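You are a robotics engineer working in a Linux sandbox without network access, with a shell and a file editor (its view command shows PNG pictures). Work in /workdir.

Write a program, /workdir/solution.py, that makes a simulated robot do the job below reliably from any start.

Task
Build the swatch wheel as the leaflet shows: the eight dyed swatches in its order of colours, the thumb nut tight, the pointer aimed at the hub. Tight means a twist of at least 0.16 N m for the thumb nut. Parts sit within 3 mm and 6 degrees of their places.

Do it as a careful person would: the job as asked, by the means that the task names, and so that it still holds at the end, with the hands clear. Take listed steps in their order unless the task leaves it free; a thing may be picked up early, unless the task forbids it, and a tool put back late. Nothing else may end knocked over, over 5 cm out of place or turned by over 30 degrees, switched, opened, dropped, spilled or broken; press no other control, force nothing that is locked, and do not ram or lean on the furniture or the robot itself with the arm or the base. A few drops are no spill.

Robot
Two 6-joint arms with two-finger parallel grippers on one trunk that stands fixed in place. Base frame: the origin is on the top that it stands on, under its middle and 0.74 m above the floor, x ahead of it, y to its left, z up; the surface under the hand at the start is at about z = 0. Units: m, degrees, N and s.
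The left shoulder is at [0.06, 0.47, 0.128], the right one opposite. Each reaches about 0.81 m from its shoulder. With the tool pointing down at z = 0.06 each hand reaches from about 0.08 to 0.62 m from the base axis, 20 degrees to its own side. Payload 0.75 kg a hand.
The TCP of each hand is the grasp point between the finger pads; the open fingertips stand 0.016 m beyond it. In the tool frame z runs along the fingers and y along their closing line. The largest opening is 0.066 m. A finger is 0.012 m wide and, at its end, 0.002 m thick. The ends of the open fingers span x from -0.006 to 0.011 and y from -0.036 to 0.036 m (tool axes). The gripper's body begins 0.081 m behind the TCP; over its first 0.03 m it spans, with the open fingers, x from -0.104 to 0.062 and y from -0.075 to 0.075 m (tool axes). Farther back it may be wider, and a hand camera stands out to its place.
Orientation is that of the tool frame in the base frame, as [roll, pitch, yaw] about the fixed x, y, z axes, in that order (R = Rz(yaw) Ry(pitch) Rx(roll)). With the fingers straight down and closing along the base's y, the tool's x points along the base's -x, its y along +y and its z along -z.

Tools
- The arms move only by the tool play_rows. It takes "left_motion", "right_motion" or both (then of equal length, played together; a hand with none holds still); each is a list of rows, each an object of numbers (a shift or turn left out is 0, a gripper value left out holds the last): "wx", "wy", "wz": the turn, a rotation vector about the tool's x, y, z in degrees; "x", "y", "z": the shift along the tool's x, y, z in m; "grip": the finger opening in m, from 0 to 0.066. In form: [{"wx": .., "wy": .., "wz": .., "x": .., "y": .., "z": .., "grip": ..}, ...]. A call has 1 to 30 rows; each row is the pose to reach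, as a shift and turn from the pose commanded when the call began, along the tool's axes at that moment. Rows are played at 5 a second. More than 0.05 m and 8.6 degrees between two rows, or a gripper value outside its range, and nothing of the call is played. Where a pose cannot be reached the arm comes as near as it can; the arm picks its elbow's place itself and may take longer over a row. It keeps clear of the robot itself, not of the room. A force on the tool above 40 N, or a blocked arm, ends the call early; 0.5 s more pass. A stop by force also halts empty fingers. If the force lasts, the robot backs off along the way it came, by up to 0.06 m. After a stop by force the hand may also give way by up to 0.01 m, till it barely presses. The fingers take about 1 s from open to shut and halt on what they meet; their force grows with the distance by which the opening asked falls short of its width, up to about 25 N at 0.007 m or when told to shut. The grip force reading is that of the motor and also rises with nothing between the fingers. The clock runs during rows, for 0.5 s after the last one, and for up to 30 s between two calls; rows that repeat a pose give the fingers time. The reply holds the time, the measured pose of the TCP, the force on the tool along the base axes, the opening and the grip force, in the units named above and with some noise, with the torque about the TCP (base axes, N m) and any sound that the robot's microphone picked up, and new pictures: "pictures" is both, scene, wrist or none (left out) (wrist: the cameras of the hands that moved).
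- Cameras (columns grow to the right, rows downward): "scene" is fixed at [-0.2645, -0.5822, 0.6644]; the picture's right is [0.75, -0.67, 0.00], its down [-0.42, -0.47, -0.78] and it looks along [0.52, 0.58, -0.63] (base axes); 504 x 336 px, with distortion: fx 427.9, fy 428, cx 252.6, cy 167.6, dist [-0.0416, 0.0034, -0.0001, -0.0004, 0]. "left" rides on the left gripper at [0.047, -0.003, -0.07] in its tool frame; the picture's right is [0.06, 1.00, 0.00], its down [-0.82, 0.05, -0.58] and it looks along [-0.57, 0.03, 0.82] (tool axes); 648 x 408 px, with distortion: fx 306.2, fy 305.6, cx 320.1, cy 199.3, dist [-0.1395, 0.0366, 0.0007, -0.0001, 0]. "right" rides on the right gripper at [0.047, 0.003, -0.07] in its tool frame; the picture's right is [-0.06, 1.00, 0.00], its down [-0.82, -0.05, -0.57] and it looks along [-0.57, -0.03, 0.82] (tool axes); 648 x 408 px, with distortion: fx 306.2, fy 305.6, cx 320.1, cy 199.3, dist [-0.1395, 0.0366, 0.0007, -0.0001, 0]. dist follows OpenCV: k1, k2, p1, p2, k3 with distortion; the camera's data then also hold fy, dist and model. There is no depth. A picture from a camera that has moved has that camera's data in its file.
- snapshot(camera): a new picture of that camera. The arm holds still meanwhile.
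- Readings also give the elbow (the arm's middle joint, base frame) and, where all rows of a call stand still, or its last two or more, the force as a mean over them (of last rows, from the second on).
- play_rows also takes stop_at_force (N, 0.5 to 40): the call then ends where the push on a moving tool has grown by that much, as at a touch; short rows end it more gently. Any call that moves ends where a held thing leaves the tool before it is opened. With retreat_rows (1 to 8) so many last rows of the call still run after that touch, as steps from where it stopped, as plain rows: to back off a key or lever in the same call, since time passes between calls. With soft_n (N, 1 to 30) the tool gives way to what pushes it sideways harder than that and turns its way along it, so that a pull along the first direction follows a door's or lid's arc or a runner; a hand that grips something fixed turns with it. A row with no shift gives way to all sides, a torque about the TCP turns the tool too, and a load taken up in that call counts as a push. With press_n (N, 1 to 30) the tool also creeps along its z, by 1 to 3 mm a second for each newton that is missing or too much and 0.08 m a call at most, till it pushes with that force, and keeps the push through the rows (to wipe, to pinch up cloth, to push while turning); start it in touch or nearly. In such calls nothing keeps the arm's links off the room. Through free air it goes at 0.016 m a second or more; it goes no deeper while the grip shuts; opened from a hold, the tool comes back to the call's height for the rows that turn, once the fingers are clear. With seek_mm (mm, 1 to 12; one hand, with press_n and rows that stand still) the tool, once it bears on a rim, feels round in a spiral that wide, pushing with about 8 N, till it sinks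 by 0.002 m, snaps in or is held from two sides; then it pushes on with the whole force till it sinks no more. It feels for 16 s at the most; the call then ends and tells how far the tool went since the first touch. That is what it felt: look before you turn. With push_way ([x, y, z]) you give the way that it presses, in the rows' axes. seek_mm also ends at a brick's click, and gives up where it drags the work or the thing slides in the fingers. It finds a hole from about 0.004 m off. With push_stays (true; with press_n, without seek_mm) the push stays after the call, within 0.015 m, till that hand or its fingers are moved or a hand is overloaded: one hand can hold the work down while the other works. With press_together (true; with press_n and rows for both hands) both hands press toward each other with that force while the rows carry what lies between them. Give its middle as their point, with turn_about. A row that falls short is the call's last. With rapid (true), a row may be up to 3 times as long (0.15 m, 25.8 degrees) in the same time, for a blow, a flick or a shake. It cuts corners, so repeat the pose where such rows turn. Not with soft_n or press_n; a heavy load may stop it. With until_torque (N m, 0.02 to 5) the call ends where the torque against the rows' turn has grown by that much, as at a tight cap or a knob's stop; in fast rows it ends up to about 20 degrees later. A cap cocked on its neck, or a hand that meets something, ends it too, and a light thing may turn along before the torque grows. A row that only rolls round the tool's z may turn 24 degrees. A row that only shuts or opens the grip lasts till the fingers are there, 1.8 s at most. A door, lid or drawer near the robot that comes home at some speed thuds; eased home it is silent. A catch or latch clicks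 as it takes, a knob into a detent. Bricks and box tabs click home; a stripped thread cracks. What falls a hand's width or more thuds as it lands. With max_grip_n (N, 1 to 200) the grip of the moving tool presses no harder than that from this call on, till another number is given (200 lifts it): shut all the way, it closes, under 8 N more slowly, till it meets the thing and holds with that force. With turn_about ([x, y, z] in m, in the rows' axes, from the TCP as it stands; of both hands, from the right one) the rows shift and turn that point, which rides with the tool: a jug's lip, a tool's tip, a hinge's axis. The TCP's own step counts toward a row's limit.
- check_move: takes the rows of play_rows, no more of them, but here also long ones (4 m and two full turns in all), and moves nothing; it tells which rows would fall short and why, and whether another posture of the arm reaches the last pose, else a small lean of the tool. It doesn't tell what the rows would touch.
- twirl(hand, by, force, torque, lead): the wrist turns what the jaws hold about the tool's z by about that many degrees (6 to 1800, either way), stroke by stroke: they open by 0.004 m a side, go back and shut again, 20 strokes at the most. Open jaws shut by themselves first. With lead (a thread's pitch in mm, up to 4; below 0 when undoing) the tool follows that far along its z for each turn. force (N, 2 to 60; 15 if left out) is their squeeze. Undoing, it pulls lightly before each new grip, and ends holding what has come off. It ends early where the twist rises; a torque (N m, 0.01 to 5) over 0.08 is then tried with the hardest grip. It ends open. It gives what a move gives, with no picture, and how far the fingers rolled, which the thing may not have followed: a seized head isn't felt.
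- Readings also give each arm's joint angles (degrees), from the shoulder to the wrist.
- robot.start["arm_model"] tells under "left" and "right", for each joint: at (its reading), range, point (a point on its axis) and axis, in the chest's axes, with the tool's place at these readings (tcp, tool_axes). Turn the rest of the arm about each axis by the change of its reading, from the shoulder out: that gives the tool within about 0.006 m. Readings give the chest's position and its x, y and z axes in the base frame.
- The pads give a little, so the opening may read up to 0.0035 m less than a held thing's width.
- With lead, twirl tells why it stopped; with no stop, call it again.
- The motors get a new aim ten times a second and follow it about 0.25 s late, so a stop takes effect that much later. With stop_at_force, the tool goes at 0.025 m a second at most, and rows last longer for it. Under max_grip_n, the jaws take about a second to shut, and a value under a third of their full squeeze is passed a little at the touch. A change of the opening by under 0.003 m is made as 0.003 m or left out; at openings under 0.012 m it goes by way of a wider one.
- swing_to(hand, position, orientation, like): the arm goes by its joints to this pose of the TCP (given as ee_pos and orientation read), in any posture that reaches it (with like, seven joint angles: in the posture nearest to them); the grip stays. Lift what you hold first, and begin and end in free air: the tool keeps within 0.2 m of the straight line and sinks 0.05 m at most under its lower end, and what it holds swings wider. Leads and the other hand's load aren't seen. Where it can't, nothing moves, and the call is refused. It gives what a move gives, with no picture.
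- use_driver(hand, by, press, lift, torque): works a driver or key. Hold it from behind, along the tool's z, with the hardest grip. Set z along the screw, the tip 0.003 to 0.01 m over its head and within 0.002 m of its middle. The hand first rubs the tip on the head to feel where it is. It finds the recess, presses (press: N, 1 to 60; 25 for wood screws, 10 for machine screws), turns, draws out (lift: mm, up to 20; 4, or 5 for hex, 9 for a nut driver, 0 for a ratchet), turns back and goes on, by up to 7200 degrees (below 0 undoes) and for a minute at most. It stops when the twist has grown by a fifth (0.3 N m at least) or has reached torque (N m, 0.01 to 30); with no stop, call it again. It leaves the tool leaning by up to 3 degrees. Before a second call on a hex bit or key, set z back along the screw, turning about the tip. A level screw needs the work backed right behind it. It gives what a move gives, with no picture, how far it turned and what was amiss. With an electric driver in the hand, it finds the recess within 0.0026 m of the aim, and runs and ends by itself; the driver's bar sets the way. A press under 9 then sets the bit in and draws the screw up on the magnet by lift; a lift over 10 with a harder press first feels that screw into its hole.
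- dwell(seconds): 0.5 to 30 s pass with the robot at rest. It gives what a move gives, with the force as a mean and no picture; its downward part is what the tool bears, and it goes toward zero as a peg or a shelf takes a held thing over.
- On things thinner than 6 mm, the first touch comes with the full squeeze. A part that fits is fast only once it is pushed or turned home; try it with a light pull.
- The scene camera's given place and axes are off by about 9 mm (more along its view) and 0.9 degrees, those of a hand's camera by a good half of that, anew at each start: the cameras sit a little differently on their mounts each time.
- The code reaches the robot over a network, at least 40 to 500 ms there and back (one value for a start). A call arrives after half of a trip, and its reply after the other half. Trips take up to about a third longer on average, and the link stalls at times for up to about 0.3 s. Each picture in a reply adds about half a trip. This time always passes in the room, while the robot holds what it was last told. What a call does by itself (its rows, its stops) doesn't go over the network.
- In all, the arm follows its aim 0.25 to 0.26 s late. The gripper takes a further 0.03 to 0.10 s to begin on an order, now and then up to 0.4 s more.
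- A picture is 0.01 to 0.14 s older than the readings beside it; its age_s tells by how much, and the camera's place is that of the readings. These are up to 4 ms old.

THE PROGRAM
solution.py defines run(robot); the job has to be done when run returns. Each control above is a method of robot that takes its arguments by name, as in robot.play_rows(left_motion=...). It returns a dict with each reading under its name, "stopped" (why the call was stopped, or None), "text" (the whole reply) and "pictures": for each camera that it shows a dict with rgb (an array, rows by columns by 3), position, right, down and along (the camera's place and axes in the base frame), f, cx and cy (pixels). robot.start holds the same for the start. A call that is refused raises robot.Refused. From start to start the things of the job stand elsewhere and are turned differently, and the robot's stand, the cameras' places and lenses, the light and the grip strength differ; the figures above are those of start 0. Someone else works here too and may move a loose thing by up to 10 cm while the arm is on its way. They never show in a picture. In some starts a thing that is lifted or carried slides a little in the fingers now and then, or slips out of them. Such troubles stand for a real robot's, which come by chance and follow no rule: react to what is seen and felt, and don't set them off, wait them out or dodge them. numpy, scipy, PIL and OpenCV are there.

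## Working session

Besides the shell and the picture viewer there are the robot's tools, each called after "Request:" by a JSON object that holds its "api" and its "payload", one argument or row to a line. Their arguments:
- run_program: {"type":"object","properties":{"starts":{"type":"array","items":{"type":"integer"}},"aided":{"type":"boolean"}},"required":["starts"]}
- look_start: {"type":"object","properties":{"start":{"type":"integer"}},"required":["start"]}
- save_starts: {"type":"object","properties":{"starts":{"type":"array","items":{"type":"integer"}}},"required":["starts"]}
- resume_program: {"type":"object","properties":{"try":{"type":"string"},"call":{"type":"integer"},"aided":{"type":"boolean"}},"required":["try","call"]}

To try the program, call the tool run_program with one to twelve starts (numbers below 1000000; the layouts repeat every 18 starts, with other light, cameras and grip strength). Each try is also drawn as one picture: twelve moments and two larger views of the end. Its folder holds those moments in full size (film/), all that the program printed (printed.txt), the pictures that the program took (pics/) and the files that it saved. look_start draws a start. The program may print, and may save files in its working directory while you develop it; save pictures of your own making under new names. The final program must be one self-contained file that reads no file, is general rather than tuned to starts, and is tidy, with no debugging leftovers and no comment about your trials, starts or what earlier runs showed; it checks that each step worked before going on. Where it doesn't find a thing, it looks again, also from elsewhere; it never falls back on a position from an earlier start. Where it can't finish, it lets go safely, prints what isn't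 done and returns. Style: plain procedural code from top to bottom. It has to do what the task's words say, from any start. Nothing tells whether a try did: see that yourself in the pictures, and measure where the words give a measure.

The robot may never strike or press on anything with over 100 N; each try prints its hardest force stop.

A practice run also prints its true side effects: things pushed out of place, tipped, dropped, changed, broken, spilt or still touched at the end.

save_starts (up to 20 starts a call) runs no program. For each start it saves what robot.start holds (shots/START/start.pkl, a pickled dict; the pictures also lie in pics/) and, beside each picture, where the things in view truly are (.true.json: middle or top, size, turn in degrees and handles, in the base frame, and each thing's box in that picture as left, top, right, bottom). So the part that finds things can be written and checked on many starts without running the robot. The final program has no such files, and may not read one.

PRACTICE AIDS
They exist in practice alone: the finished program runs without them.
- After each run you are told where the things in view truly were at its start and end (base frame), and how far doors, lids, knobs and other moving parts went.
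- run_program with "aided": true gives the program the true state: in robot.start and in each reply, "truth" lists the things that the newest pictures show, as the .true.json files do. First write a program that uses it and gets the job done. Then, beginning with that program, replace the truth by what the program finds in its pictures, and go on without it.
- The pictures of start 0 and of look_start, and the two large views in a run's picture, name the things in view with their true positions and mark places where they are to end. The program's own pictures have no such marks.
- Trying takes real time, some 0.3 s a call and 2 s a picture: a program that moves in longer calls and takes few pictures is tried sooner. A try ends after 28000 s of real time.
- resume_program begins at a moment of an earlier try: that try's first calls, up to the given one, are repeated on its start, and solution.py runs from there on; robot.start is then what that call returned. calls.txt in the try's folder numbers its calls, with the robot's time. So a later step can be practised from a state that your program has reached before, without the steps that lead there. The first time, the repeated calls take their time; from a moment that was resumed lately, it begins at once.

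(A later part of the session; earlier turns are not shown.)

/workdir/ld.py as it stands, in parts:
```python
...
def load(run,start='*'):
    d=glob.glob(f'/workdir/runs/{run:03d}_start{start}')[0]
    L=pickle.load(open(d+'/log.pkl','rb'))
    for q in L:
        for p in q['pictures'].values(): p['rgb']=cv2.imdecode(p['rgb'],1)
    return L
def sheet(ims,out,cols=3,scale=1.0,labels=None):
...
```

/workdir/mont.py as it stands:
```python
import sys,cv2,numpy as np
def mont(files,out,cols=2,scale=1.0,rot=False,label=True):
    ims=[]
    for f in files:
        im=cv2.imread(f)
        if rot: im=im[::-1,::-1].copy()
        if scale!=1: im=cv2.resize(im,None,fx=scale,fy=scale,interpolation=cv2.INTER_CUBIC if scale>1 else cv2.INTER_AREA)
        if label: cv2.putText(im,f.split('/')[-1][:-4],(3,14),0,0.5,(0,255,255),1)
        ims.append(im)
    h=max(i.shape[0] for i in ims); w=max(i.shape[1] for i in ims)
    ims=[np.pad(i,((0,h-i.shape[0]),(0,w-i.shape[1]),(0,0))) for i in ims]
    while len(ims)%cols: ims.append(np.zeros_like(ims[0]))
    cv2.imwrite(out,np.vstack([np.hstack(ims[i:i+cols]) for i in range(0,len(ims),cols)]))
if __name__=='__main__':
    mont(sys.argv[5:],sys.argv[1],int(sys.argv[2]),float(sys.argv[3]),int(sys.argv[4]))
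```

```bash
cd /workdir && cat fing2.py ld.py shape0.py ba0.py | head -400; cat exp.py
```

```text
exec(open('ba0.py').read().split("if __name__")[0])
FD=dict(xa0=-6,xa1=6,yi0=-0.5,yo0=1.2,xb0=-6,xb1=14,yi1=1,yo1=14,za=16)
def finger(D,s):
    globals().update({k:v*1e-3 for k,v in D.items()})
    tip=np.array([(xa0,yi0,za),(xa1,yi0,za),(xa1,yo0,za),(xa0,yo0,za)])*(1,s,1); base=np.array([(xb0,yi1,-.015),(xb1,yi1,-.015),(xb1,yo1,-.015),(xb0,yo1,-.015)])*(1,s,1)
    if s<0: tip,base=tip[::-1],base[::-1]
    out=[unit(np.cross(tip[(i+1)%4]-tip[i],tip[i]-base[i])) for i in range(4)]
    return dict(edges=np.vstack([edge_rows(tip[i],tip[(i+1)%4],UP,out[i],0,0,1,.001) for i in range(4)]+[edge_rows(base[i],tip[i],out[i-1],out[i],0,0,1,.002) for i in range(4)]),solids=[])
NOM={'left':pose((.0473,-.0028,-.0699),R_of([-35.1,0,86.55])),'right':pose((.0473,.0028,-.0699),R_of([-35.1,0,93.45]))}
G=[]
for s in range(3):
    L=load(5,s)
    for h in('left','right'): G.append([mkview(q,h) for q in L if h in q['pictures'] and q['tag']=='finger' and q[h+'_finger_gap']>.01])
for s in range(3,18):
    q=pickle.load(open(f'shots/{s}/start.pkl','rb'))
    for h in('left','right'): G.append([mkview(q,h)])
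def FT(v,s): return pose((0,s*v['gap']/2,0))
M=[]
for V in G:
    h=V[0]['hand']; v=V[0]; v['blinds']=[]; g=v['soft'].max(2)
    best=[]
    E={s:visible_edges(dict(v,camera=NOM[h]),finger(FD,s),FT(v,s),[]) for s in(1,-1)}
    for d in np.stack(np.meshgrid(*[np.arange(-9,10,1.5)*1e-3]*3),-1).reshape(-1,3):
        v['camera']=nudge(NOM[h],np.r_[d,0,0,0]); sc=0
        for s in E: a,n=edge_pixels(v,E[s][::3],FT(v,s)); x=sample(g,np.stack([a+4*n,a-4*n],1)); sc+=np.clip(x[:,0]-x[:,1],-40,40).sum()
        best.append((sc,tuple(d)))
    M.append(nudge(NOM[h],np.r_[max(best)[1],0,0,0]))
keys=list(FD); D=dict(FD)
for reach in(12,10,8,6,4,3,3,2,2):
    n=len(keys)+6*len(G); H=np.zeros((n,n)); g=np.zeros(n); K=np.arange(len(keys)); H[K,K]=1/25; g[K]=[(D[k]-FD[k])/25 for k in keys]; R=[]
    F={s:finger(D,s) for s in(1,-1)}; dF={s:np.array([(finger({**D,k:D[k]+1e-6},s)['edges'][:,:3]-F[s]['edges'][:,:3])/1e-6 for k in keys]) for s in F}
    for a,V in enumerate(G):
        I=len(keys)+6*a+np.arange(6); p=1/np.array([.004]*3+[.006]*3)**2; H[I,I]+=p; g[I]+=p*offset(M[a],NOM[V[0]['hand']])
        for v in V:
            v['camera']=M[a]; v['blinds']=[]
            for s in F:
                e=visible_edges(v,F[s],FT(v,s),[]); px,nr,c=match_edges(v,e,FT(v,s),reach); r,J=edge_errors(v,e[:,:3],FT(v,s),px,nr)
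                JJ=np.c_[(dF[s][:,e[:,10].astype(int)]*J[None,:,:3]).sum(2).T,-J[:,:3],-np.cross(carry(FT(v,s),e[:,:3])-M[a][:3,3],J[:,:3])]; II=np.r_[K,I]
                w=np.minimum(c/25,1)/(1+(r/(reach/4))**2); H[np.ix_(II,II)]+=JJ.T@(JJ*w[:,None]); g[II]+=JJ.T@(r*w); R.append(r)
    x=-np.linalg.solve(H,g); D={k:D[k]+d for k,d in zip(keys,x)}; M=[nudge(m,x[len(keys)+6*a:][:6]) for a,m in enumerate(M)]
print(np.median(np.abs(np.concatenate(R))),{k:round(float(v),2) for k,v in D.items()})
O=np.array([offset(m,NOM[V[0]['hand']]) for m,V in zip(M,G)])*([1e3]*3+[57.3]*3); print(O[:6],O.mean(0),O.std(0),np.abs(O).max(0))
pickle.dump((D,M[:6],NOM),open('tmp/fing.pkl','wb'))
ims=[]
for a,i in((0,0),(0,3),(3,2),(7,0)):
    v=G[a][i]; v['camera']=M[a]; ims.append(draw(v,{s:(s,FT(v,s)) for s in(1,-1)},{s:finger(D,s) for s in (1,-1)},2)[200:600,240:1040])
sheet(ims,'tmp/a.png',2)
import pickle,cv2,numpy as np,glob
def load(run,start='*'):
    d=glob.glob(f'/workdir/runs/{run:03d}_start{start}')[0]
    L=pickle.load(open(d+'/log.pkl','rb'))
    for q in L:
        for p in q['pictures'].values(): p['rgb']=cv2.imdecode(p['rgb'],1)
    return L
def sheet(ims,out,cols=3,scale=1.0,labels=None):
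    o=[]
    for i,im in enumerate(ims):
        im=im[:,:,::-1].copy()
        if scale!=1: im=cv2.resize(im,None,fx=scale,fy=scale,interpolation=cv2.INTER_CUBIC if scale>1 else cv2.INTER_AREA)
        if labels: cv2.putText(im,str(labels[i]),(3,14),0,0.5,(0,255,255),1)
        o.append(im)
    h=max(i.shape[0] for i in o); w=max(i.shape[1] for i in o)
    o=[np.pad(i,((0,h-i.shape[0]),(0,w-i.shape[1]),(0,0))) for i in o]
    while len(o)%cols: o.append(np.zeros_like(o[0]))
    cv2.imwrite(out,np.vstack([np.hstack(o[i:i+cols]) for i in range(0,len(o),cols)]))
def plot(series,w=260,h=190,title=''):
    im=np.full((h,w,3),255,'u1'); X=np.concatenate([s[0] for s in series]); Y=np.concatenate([s[1] for s in series])
    x0,x1,y0,y1=X.min(),X.max()+1e-9,Y.min(),Y.max()+1e-9
    f=lambda x,y:np.c_[8+(x-x0)/(x1-x0)*(w-16),h-16-(y-y0)/(y1-y0)*(h-32)].astype('i4')
    if y0<0<y1: cv2.polylines(im,[f(np.array([x0,x1]),np.zeros(2))],False,(180,180,180))
    for s,c in zip(series,[(200,0,0),(0,0,220),(0,150,0),(0,0,0),(200,0,200),(0,150,150)]*5):
        P=f(np.asarray(s[0]),np.asarray(s[1]))
        if len(s)>2: cv2.polylines(im,[P],False,c)
        for p in P: cv2.circle(im,tuple(map(int,p)),2,c,-1)
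    cv2.putText(im,f'{title} y {y0:.2f}..{y1:.2f}',(2,11),0,0.4,(0,0,0)); cv2.putText(im,f'x {x0:.2f}..{x1:.2f}',(2,h-3),0,0.4,(0,0,0))
    cv2.rectangle(im,(0,0),(w-1,h-1),(0,0,0)); return im
exec(open('/workdir/src/a_geo.py').read())
def circle(r, x=0.0, n=48):
    return heading(np.arange(n) * 2 * np.pi / n)[:, :2] * r + (x, 0)
def box(x0, x1, half):
    return np.array([(x0, -half), (x1, -half), (x1, half), (x0, half)])
def wedge(inner, outer, gap, shift=0.0):
    half = np.pi / 8
    corner = inner * np.tan(half) - gap / np.cos(half)
    end = half - np.arcsin(gap / outer)
    return np.r_[[(inner, -corner)], heading(np.linspace(-end, end, 9))[:, :2] * outer, [(inner, corner)]] - (shift, 0)
def hull(points):
    return np.unique(ConvexHull(points).equations.round(7), axis=0)
def spread(a, b, step=0.003):
    n = max(1, round(float(norm(b - a)) / step))
    return a + (b - a) * ((np.arange(n) + 0.5) / n)[:, None]
def edge_rows(a, b, left, right, left_face, right_face, smooth=0, step=0.003):
    points = spread(np.asarray(a, float), np.asarray(b, float), step)
    return np.c_[points, np.tile(np.r_[unit(np.subtract(b, a)), left, right, left_face, right_face, smooth], (len(points), 1))]
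def prism(outline, z0, z1, top, side, foot=True, step=0.003):
    ways = unit(np.roll(outline, -1, 0) - outline)
    out = np.c_[ways[:, 1], -ways[:, 0], np.zeros(len(ways))]
    rows = []
    for i, (a, b) in enumerate(zip(outline, np.roll(outline, -1, 0))):
        rows.append(edge_rows((*a, z1), (*b, z1), UP, out[i], top, side, step=step))
        if side >= 0:
            rows.append(edge_rows((*a, z0), (*a, z1), out[i - 1], out[i], side, side, out[i] @ out[i - 1] > 0.95, step))
            if foot: rows.append(edge_rows((*b, z0), (*a, z0), -UP, out[i], side, side, step=step))
    return np.vstack(rows)
def hole(outline, z, top, step=0.003):
    return prism(outline[::-1], z, z, top, -1, step=step)
def block(outline, z0, z1):
    return hull([(*p, z) for p in outline for z in (z0, z1)])
DIM=dict(st_r=70,st_h1=12,st_rt=66,st_h=16,so_x0=102,so_x1=134,so_w=16,so_h=26,so_hole=8.4,so_x=118,arm_h=12,ax_r=5,ax_h=81,th_r=3,th_h=97,co_r=20,co_h=20,co_b=5.3,wh_r=98,wh_h=12,wh_ri=91,wh_oo=35,wh_oi=31,wh_rib=1,wh_hub=16,wh_top=25,wh_b=5.5,wh_fl=7,sw_i=36,sw_o=90,sw_g=2.1,sw_h=18,cv_r=43,cv_h=5,cv_hub=18,cv_top=18,cv_b=5.4,sp_r=11,sp_h=10,sp_b=5.4,nu_r=15.7,nu_h=17,nu_b=4.4,po_w=7,po_h=65,bl_top=67,bl_w=7,bl_x1=7,bl_x0=-12,bl_tip=-36,bl_tw=0.3)
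def shapes(D):
    globals().update({k:v*1e-3 for k,v in D.items()})
    S={}
    def mk(name,E,B): S[name]=dict(edges=np.vstack(E),solids=[block(*b) for b in B])
    def ring(name,r,h,b): mk(name,[prism(circle(r),0,h,0,1),hole(circle(b,n=24),h,0)],[(circle(r),0,h)])
    mk('stand',[prism(circle(st_r,n=96),0,st_h1,7,1),prism(circle(st_rt,n=96),0,st_h,0,-1),prism(box(so_x0,so_x1,so_w),0,so_h,2,3),hole(box(so_x-so_hole,so_x+so_hole,so_hole),so_h,2),
       prism(circle(ax_r,n=32),st_h+0.01,ax_h,-1,4)[:,:],prism(circle(th_r,n=32),ax_h,th_h,5,-1),
       edge_rows((0.072,-so_w,arm_h),(so_x0,-so_w,arm_h),UP,(0,-1,0),6,3),edge_rows((so_x0,so_w,arm_h),(0.072,so_w,arm_h),UP,(0,1,0),6,3)],
       [(circle(st_r),0,st_h1),(circle(st_rt),0,st_h),(box(so_x0,so_x1,so_w),0,so_h),(box(0,so_x1,so_w),0,arm_h),(circle(ax_r,n=12),0,ax_h),(circle(th_r,n=12),0,th_h)])
    e=S['stand']['edges']; S['stand']['edges']=e[~((e[:,13]==4)&(e[:,14]==0))]
    ring('collar',co_r,co_h,co_b); ring('spacer',sp_r,sp_h,sp_b); ring('nut',nu_r,nu_h,nu_b)
    mk('cover',[prism(circle(cv_r,n=72),0,cv_h,0,1),prism(circle(cv_hub),cv_h,cv_top,2,3),hole(circle(cv_b,n=24),cv_top,2)],[(circle(cv_r),0,cv_h),(circle(cv_hub),0,cv_top)])
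    pk=wedge(wh_oo,wh_ri,wh_rib)
    mk('wheel',[prism(circle(wh_r,n=96),0,wh_h,0,1),prism(circle(wh_hub),wh_fl,wh_top,2,3),hole(circle(wh_b,n=24),wh_top,2),
       hole(circle(wh_oi/np.cos(np.pi/8),n=8)@turn((0,0,np.pi/8))[:2,:2],wh_h,0,0.005)]+[hole(pk@turn((0,0,k*np.pi/4))[:2,:2],wh_h,0,0.005) for k in range(8)],
       [(circle(wh_r),0,wh_fl),(circle(wh_hub),0,wh_top)])
    w=wedge(sw_i,sw_o,sw_g,0.0625); mk('swatch',[prism(w,0,sw_h,0,1)],[(w,0,sw_h)])
    bl=np.array([(bl_x1,-bl_w),(bl_x1,bl_w),(bl_x0,bl_w),(bl_tip,bl_tw),(bl_tip,-bl_tw),(bl_x0,-bl_w)])
    mk('pointer',[prism(box(-po_w,po_w,po_w),0,po_h,-1,1,step=.002),prism(bl,po_h,bl_top,0,-1,step=.002)],[(box(-po_w,po_w,po_w),0,po_h),(bl,po_h,bl_top)])
    return S
from ld import *
import sys,json,os
exec(open('shape0.py').read()); exec(open('src/c_edge.py').read())
np.set_printoptions(precision=2,suppress=True,linewidth=200)
R_of=lambda o:Rotation.from_euler('xyz',o,degrees=True).as_matrix()
KIND={'wheel stand':'stand','bearing collar':'collar','ribbed wheel':'wheel','hub cover':'cover','hub spacer':'spacer','pointer post':'pointer','thumb nut':'nut'}
def truth_pose(t):
    n=t['name']; k='swatch' if n.endswith('swatch') else KIND.get(n)
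    if k is None or t['tilt']>1: return None
    a=t['yaw']*DEG; c=np.array(t['centre'])+heading(a)*{'stand':-0.032,'pointer':0.0145}.get(k,0)
    return k,flat(c[0],c[1],t['foot_top_z'][0],a)
FING=dict(solids=[hull([(x,y,z) for z,xs,ys in((0.016,(-.006,.006),(0,.002)),(-0.03,(-.012,.024),(0,.026)),(-0.08,(-.02,.04),(0,.05))) for x in xs for y in ys])])
def mkview(q,h):
    p=q['pictures'][h]; v=dict(p); U,_,V=np.linalg.svd(np.c_[p['right'],p['down'],p['along']])
    v['camera']=pose(p['position'],U@V); v['read']=v['camera'].copy(); v['soft']=cv2.GaussianBlur(p['rgb'].astype('f4'),(0,0),0.7)
    v['tool']=pose(q[h+'_ee_pos'],R_of(q[h+'_orientation'])); v['gap']=q[h+'_finger_gap']; v['q']=np.delete(q[h+'_joint angles'],2); v['hand']=h
    d=((v['soft'].max(2)<62)*1).astype('u1'); n,lab=cv2.connectedComponents(cv2.morphologyEx(d,cv2.MORPH_OPEN,np.ones((5,5))))
    setblinds(v); return v
def setblinds(v):
    t=v['camera']@inv(v['read'])@v['tool']
    v['blinds']=[(FING,t@pose((0,s*v['gap']/2,0),np.diag([1,s,1])),0.004) for s in(1,-1)]
def draw(v,W,S,sc=1):
    im=cv2.resize((255*(v['rgb']/255.)**.8).astype('u1'),None,fx=sc,fy=sc,interpolation=cv2.INTER_CUBIC)
    for n,(k,T) in W.items():
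        e=visible_edges(v,S[k],T,[(S[a],b) for m,(a,b) in W.items() if m!=n])
        if len(e):
            for p in edge_pixels(v,e,T)[0]: im[int(round((p[1]+.5)*sc-.5)),int(round((p[0]+.5)*sc-.5))]=(0,255,0) if k!='swatch' else (255,255,255)
    return im
def coarse(v,W,S):
    g=cv2.GaussianBlur(v['soft'],(0,0),1.5); gx=cv2.Sobel(g,-1,1,0)/8; gy=cv2.Sobel(g,-1,0,1)/8
    A=[];N=[]
    for n,(k,T) in W.items():
        e=visible_edges(v,S[k],T,[])
        if len(e): a,b=edge_pixels(v,e[::3],T); A.append(a); N.append(b)
    if not A: return
    A=np.vstack(A);N=np.vstack(N); c=np.array([v['cx'],v['cy']])
    O=[np.minimum(norm(gx*np.cos(t)+gy*np.sin(t)),6)-0.5*np.minimum(norm(gx*np.sin(t)-gy*np.cos(t)),6) for t in np.arange(8)*np.pi/8]
    O=np.pad(np.array(O),((0,0),(120,120),(120,120))); b=np.round(np.arctan2(N[:,1],N[:,0])/(np.pi/8)).astype(int)%8
    best=(-1e9,)
    for r in np.arange(-6,7,1.5)*DEG:
      for s in(0.94,0.97,1,1.03,1.06):
        P=np.round((A-c)@turn((0,0,r))[:2,:2].T*s+c).astype(int)+120; sc=0
        for (x,y),k in zip(P,b):
            if 50<=x<O.shape[2]-51 and 50<=y<O.shape[1]-51: sc=sc+O[k,y-50:y+51:2,x-50:x+51:2]
        i=np.unravel_index(sc.argmax(),sc.shape)
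        if sc[i]>best[0]: best=(sc[i],r,s,i[1]*2-50,i[0]*2-50)
    _,r,s,dx,dy=best
    v['camera']=v['camera']@pose((0,0,(s-1)*0.2),turn((dy/306,-dx/306,-r))); setblinds(v)
def obs(v,W,S,reach):
    out=[]
    for n,(k,T) in W.items():
        e=visible_edges(v,S[k],T,[(S[a],b) for m,(a,b) in W.items() if m!=n and norm(b[:3,3]-T[:3,3])<0.25])
        if len(e)<15 or norm(T[:3,3]-v['camera'][:3,3])>0.45: continue
        px,nr,c=match_edges(v,e,T,reach); ok=c>6
        out.append((n,e[ok],px[ok],nr[ok],np.minimum(c[ok]/25,1)*np.where(S[k]['edges'][e[ok,10].astype(int),2]<1e-4,0.3,1)))
    return out
def camfit(v,W,S,reaches=(10,8,6,4,3,2)):
    for reach in reaches:
        ob=obs(v,W,S,reach)
        for it in range(3):
            P=np.diag(1/np.array([.01]*3+[.06]*3)**2); H=P.copy(); g=P@offset(v['camera'],v['read']); R=[]
            for n,e,px,nr,w in ob:
                r,J=edge_errors(v,e[:,:3],W[n][1],px,nr); J=-np.c_[J[:,:3],np.cross(carry(W[n][1],e[:,:3])-v['camera'][:3,3],J[:,:3])]
                w=w/(1+(r/(reach/4))**2); H+=J.T@(J*w[:,None]); g+=J.T@(r*w); R.append(r)
            v['camera']=nudge(v['camera'],-np.linalg.solve(H,g))
        setblinds(v)
    v['H']=H; R=np.concatenate(R) if R else np.zeros(1)+9; v['good']=(np.abs(R)<1).mean(); v['n']=len(R)
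if __name__=='__main__':
    S=shapes(DIM); DATA=[]
    for run,s in((4,0),(5,0),(5,1),(5,2)):
        L=load(run,s); W={}
        for q in L:
            for t in q.get('truth') or []:
                if truth_pose(t): W[t['name']]=truth_pose(t)
        V=[]
        for q in L[1:]:
            for h in q['pictures']:
                if q['tag']=='finger': continue
                v=mkview(q,h); coarse(v,W,S); camfit(v,W,S); v['tag']=q['tag']; V.append(v); del v['soft']
        print(run,s,[f"{v['good']:.2f}" for v in V]); DATA.append((W,V))
    pickle.dump(DATA,open('tmp/ba0.pkl','wb'))
    W,V=DATA[0]; sheet([draw(V[i],W,S,2)[:500,300:1000] for i in(1,3,7,16,18,23)],'tmp/a.png',2)
def run(robot):
    init(robot); t0=time.time()
    T={t['name']:t for t in robot.start['truth']}
    st=T['wheel stand']; a=np.radians(st['yaw']); ax=np.array(st['centre'])-0.032*np.array([np.cos(a),np.sin(a),0]); ax[2]=0.02
    rng=np.random.default_rng(1)
    for h,o in(('left','right'),('right','left')):
        sg=1 if h=='left' else -1
        print(h,ik(h,*cmd[h]),last[h+'_joint angles'])
        swing(o,np.array([0.28,-0.45*sg,0.25]),ori())
        swing(h,np.array([0.28,0.25*sg,0.2]),ori(0,15))
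        print(ik(h,*cmd[h]),last[h+'_joint angles'],last[h+'_ee_pos'])
        for g in (0.066,0.05,0.034,0.018,0.0,0.066):
            move(h,*cmd[h],'wrist','finger',grip=g,hold=7)
        n=0
        while n<22:
            t=ax if n%2==0 else (np.array(T['ribbed wheel']['centre']) if h=='left' else np.array([0.33,-0.23,0.02]))
            R=ori(rng.uniform(-180,180),rng.uniform(-25,25),rng.uniform(-20,20))
            p=t-R@(CAM+(AL+[0.15,0,0.1])*rng.uniform(0.16,0.3))
            if not ok(h,p,R) or p[2]<(0.14 if n%2==0 else 0.09) or p[0]>0.44 or p[0]<0.17 or (p-0.15*R[:,2])[0]>0.44 or (p-0.15*R[:,2])[0]<0.17: continue
            move(h,cmd[h][0]+[0,0,max(0,0.15-cmd[h][0][2])],cmd[h][1],hold=0) if cmd[h][0][2]<0.13 and ok(h,cmd[h][0]*[1,1,0]+[0,0,0.15],cmd[h][1]) else None
            try: r=swing(h,p,R)
            except robot.Refused as e: print('refused',e); n+=1; continue
            if n<2: print(ik(h,p,R),r[h+'_joint angles'],r['text'][:200])
            move(h,p,R,'wrist','cal',hold=1); n+=1
        swing(h,np.array([0.3,0.12*sg,0.15]),ori(-40*sg))
        for axn in range(3):
            for s in [1]*6+[-1]*10+[1]*4:
                move(h,cmd[h][0]+np.eye(3)[axn]*0.001*s,cmd[h][1],tag=f'step {h} {axn}',hold=1)
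    save(); print(time.time()-t0)
```

```bash
cd /workdir && ls runs runs/*0 | head -60; python3 mont.py tmp/a.png 3 1 0 shots/{0,3,6,14,15,10}/pics/000_scene.png; python3 - <<'E'
import pickle
q=pickle.load(open('shots/0/start.pkl','rb'))
print(q.keys()); print(q['text'][:1500]); print({k:v for k,v in q['pictures']['left'].items() if k!='rgb'})
import json
for t in json.load(open('shots/0/pics/000_scene.true.json')): print(t)
E
```

```text
runs:
002_start1
003_start0
004_start0
005_start0
005_start1
005_start2

runs/003_start0:
calls.txt
film
film.png
pics
printed.txt
solution.py

runs/004_start0:
calls.txt
film
film.png
log.pkl
pics
printed.txt
solution.py

runs/005_start0:
calls.txt
film
film.png
log.pkl
pics
printed.txt
solution.py
dict_keys(['stopped', 'text', 'time', 'left_ee_pos', 'left_orientation', 'left_force', 'left_ft_torque', 'left_finger_gap', 'left_grip_force', 'left_joint angles', 'left_elbow', 'right_ee_pos', 'right_orientation', 'right_force', 'right_ft_torque', 'right_finger_gap', 'right_grip_force', 'right_joint angles', 'right_elbow', 'chest position', 'chest axes', 'pictures', 'arm_model'])
time: 0.0
left_ee_pos: [0.2865, 0.0211, 0.2194]
left_orientation: [178.7, -0.7, 179.6]
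left_force: [0.2, 0.5, 0.3]
left_ft_torque: [0.02, -0.02, -0.02]
left_finger_gap: 0.066
left_grip_force: 0.1
left_joint angles: [63.2, 34.2, 0.0, 41.1, 0.1, 106.2, 62.7]
left_elbow: [0.1581, 0.276, 0.3428]
right_ee_pos: [0.3353, -0.2501, 0.267]
right_orientation: [-179.3, -0.9, -179.8]
right_force: [-0.1, -0.5, 0.4]
right_ft_torque: [-0.02, -0.04, -0.01]
right_finger_gap: 0.066
right_grip_force: 0.1
right_joint angles: [38.6, -0.2, 0.0, 82.8, 0.0, 98.5, 38.4]
right_elbow: [0.106, -0.433, 0.428]
chest position: [0.0001, 0.0002, 0.1279]
chest axes: [[1.0, 0.0004, 0.0], [-0.0004, 1.0, 0.0], [0.0, 0.0, 1.0]]
{'position': array([0.24  , 0.0172, 0.2899]), 'right': array([-0.0527,  0.9984,  0.0217]), 'down': array([0.8235, 0.0312, 0.5664]), 'along': array([ 0.5648,  0.0477, -0.8239]), 'f': 306.2, 'cx': 320.1, 'cy': 199.3, 'fy': 305.6, 'dist': array([-1.395e-01,  3.660e-02,  7.000e-04, -1.000e-04,  0.000e+00]), 'model': 'radial', 'age_s': 0.042}
time_s
things
```

View /workdir/tmp/a.png

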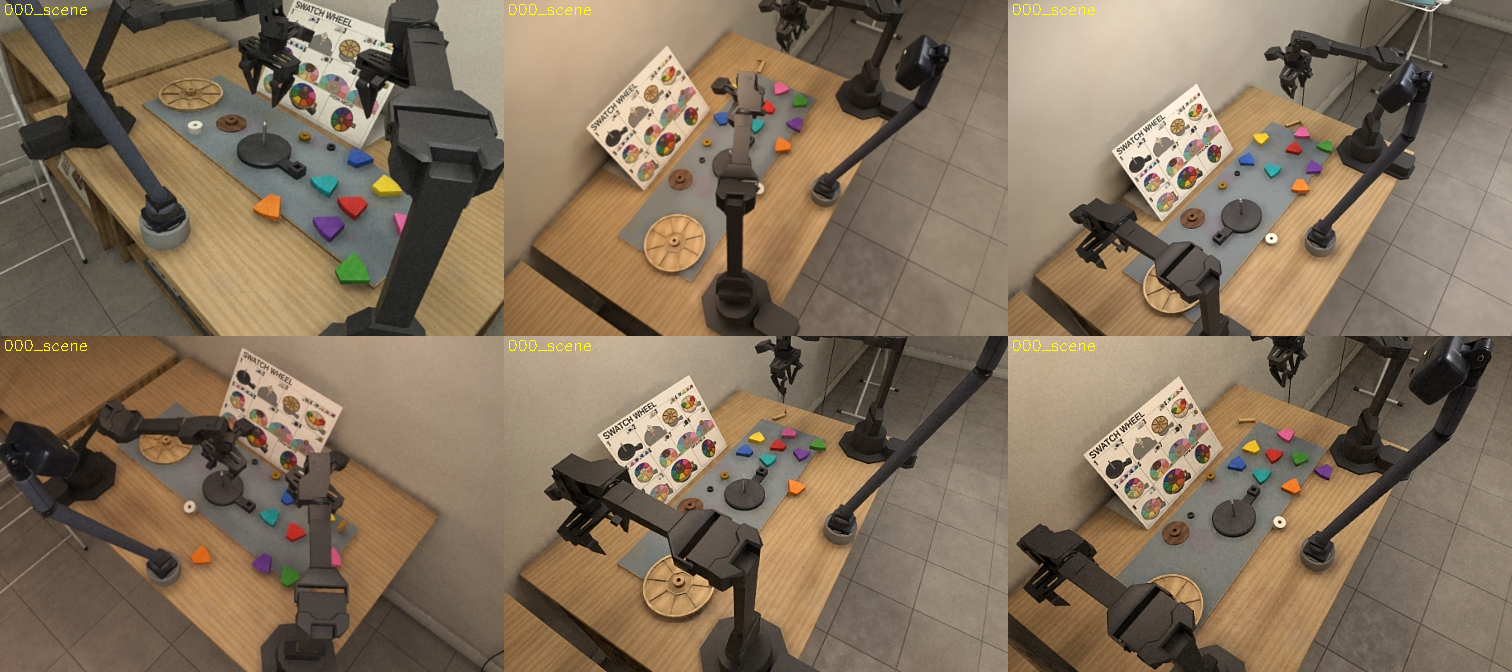

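```bash
cd /workdir && python3 - <<'E'
from ld import *
L=load(4,0)
ims=[p['rgb'] for q in L[1:] for h,p in q['pictures'].items() if h!='scene']
print(len(ims))
sheet(ims[:24:2],'tmp/a.png',3,0.8)
import json,pickle
for s in range(18):
    T={}
    for c in('scene','left','right'):
        for t in json.load(open(f'shots/{s}/pics/000_{c}.true.json'))['things']: T[t['name']]=t
    print(s,' '.join(f"{n.split()[-1 if 'swatch' not in n and 'pointer' not in n else 0][:4]}({t['centre'][0]*1000:.0f},{t['centre'][1]*1000:.0f}"+(f",t{t['tilt']:.0f}" if t.get('tilt',0)>2 else '')+")" for n,t in sorted(T.items())))
E
```

```text
35
0 coll(256,263) blue(487,-111) gree(205,-322,t14) cove(353,227) spac(479,-31) oran(206,-95,t14) pink(383,-326) poin(489,-340) purp(260,-220) red(347,-213) whee(356,432) swat(365,60) teal(355,-125) nut(454,40) stan(335,38) yell(450,-220)
1 coll(116,-139) blue(423,-150) gree(191,-373) cove(421,200) oran(210,-175) pink(319,-373) poin(445,-391) purp(210,-270) red(305,-270) whee(268,397) teal(305,-175) nut(444,-55) stan(285,-12) yell(400,-270)
2 coll(175,272) blue(450,-125) gree(210,-359,t13) cove(460,210) spac(430,-31) oran(260,-125) pink(326,-308) poin(402,-357) purp(238,-258) red(355,-220) whee(340,412) swat(365,60) teal(355,-125) nut(452,37) stan(311,42) yell(517,-247,t15)
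3 coll(205,107,t20) blue(479,-86) gree(260,-315) cove(460,210) spac(440,105) oran(217,-94) pink(365,-334) poin(511,-407,t90) purp(224,-210) red(355,-220) whee(333,411) swat(365,60) teal(355,-125) nut(465,36) stan(335,38) yell(514,-234)
4 coll(208,102,t24) blue(472,-93) gree(199,-348,t13) cove(460,210) spac(474,119) oran(246,-119) pink(388,-376,t22) poin(415,-295) purp(225,-218) red(355,-220) whee(343,448) swat(365,60) teal(338,-110) nut(456,33) stan(335,38) yell(450,-220)
5 coll(228,214) blue(466,-110) gree(196,-331,t11) cove(460,210) spac(424,60) oran(243,-124) pink(372,-329) poin(487,-352) purp(203,-231,t15) red(355,-220) whee(314,385) swat(365,60) teal(355,-125) nut(463,-19) stan(310,58) yell(484,-248)
6 coll(138,80) blue(415,-163) gree(197,-404) cove(410,160) spac(406,-92) oran(176,-167) pink(316,-416) poin(371,-449,t90) purp(176,-273) red(291,-320) whee(291,377) swat(315,10) teal(305,-175) nut(410,-9) stan(276,91) yell(434,-297)
7 coll(231,191) blue(440,-118) gree(265,-310) cove(456,217) spac(501,-49) oran(250,-115) pink(370,-370,t15) poin(537,-304,t90) purp(248,-210) red(344,-211) whee(379,446) swat(358,68) teal(345,-116) nut(429,2) stan(328,47) yell(437,-238)
8 coll(161,242) blue(481,-100) gree(260,-315) cove(432,234) spac(437,93) oran(197,-110,t15) pink(372,-320) poin(481,-318) purp(260,-220) red(355,-220) whee(320,440) swat(365,60) teal(381,-129) nut(490,-11) stan(335,38) yell(450,-220)
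9 coll(195,89) blue(450,-125) gree(248,-332) cove(460,210) spac(498,80) oran(260,-125) pink(355,-315) poin(473,-365) purp(216,-219) red(355,-220) whee(321,407) swat(365,60) teal(355,-125) nut(454,26) stan(335,38) yell(523,-260,t15)
10 coll(152,-37,t18) blue(400,-175) gree(226,-317) cove(410,160) spac(410,84) oran(184,-183) pink(327,-399) poin(501,-387,t90) purp(125,-315) red(318,-280) whee(272,361) teal(305,-175) nut(451,-80) stan(285,-12) yell(400,-270)
11 coll(208,34,t23) blue(480,-71) gree(220,-333) cove(460,210) spac(367,195) oran(216,-106) pink(362,-362) poin(538,-312) purp(213,-183,t21) red(355,-220) whee(332,384) swat(365,60) teal(376,-119) nut(480,10) stan(335,38) yell(487,-180)
12 coll(171,264) blue(450,-125) gree(205,-357,t14) cove(429,203) spac(496,82) oran(260,-125) pink(324,-335) poin(408,-283) purp(220,-236) red(353,-208) whee(381,406) swat(365,60) teal(355,-125) nut(480,10) stan(335,38) yell(470,-220)
13 coll(200,27,t16) blue(450,-125) gree(200,-307,t13) cove(460,210) spac(357,229) oran(215,-80) pink(355,-315) poin(485,-292) purp(260,-220) red(355,-220) whee(381,426) swat(365,60) teal(355,-125) nut(500,-40) stan(335,38) yell(450,-220)
14 coll(207,96,t22) blue(450,-125) gree(227,-301) spac(491,63) oran(102,-51) pink(360,-360) poin(447,-326) purp(214,-213,t22) red(355,-220) whee(345,360) swat(365,60) swat(630,83) teal(355,-125) nut(489,-34) stan(335,38) yell(467,-255)
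15 blue(450,-175) gree(225,-359) cove(460,160) spac(452,58) oran(199,-93,t12) pink(355,-365) poin(454,-468,t90) purp(260,-270) red(355,-270) whee(312,399) swat(365,10) teal(355,-175) nut(442,-18) stan(335,-12) yell(450,-270)
16 coll(128,218) blue(450,-125) gree(226,-333) cove(460,210) spac(446,0) oran(203,-86,t14) pink(380,-310) poin(410,-397,t90) purp(260,-220) red(355,-220) whee(345,360) swat(365,60) teal(369,-128) nut(502,-49) stan(335,38) yell(485,-267)
17 coll(204,128,t23) blue(455,-66) gree(202,-300,t13) cove(456,224) spac(467,75) oran(259,-113) pink(385,-306) poin(473,-327) purp(260,-208) red(384,-202) whee(357,407) swat(362,73) teal(354,-112) nut(456,3) stan(332,51) yell(494,-246)
```

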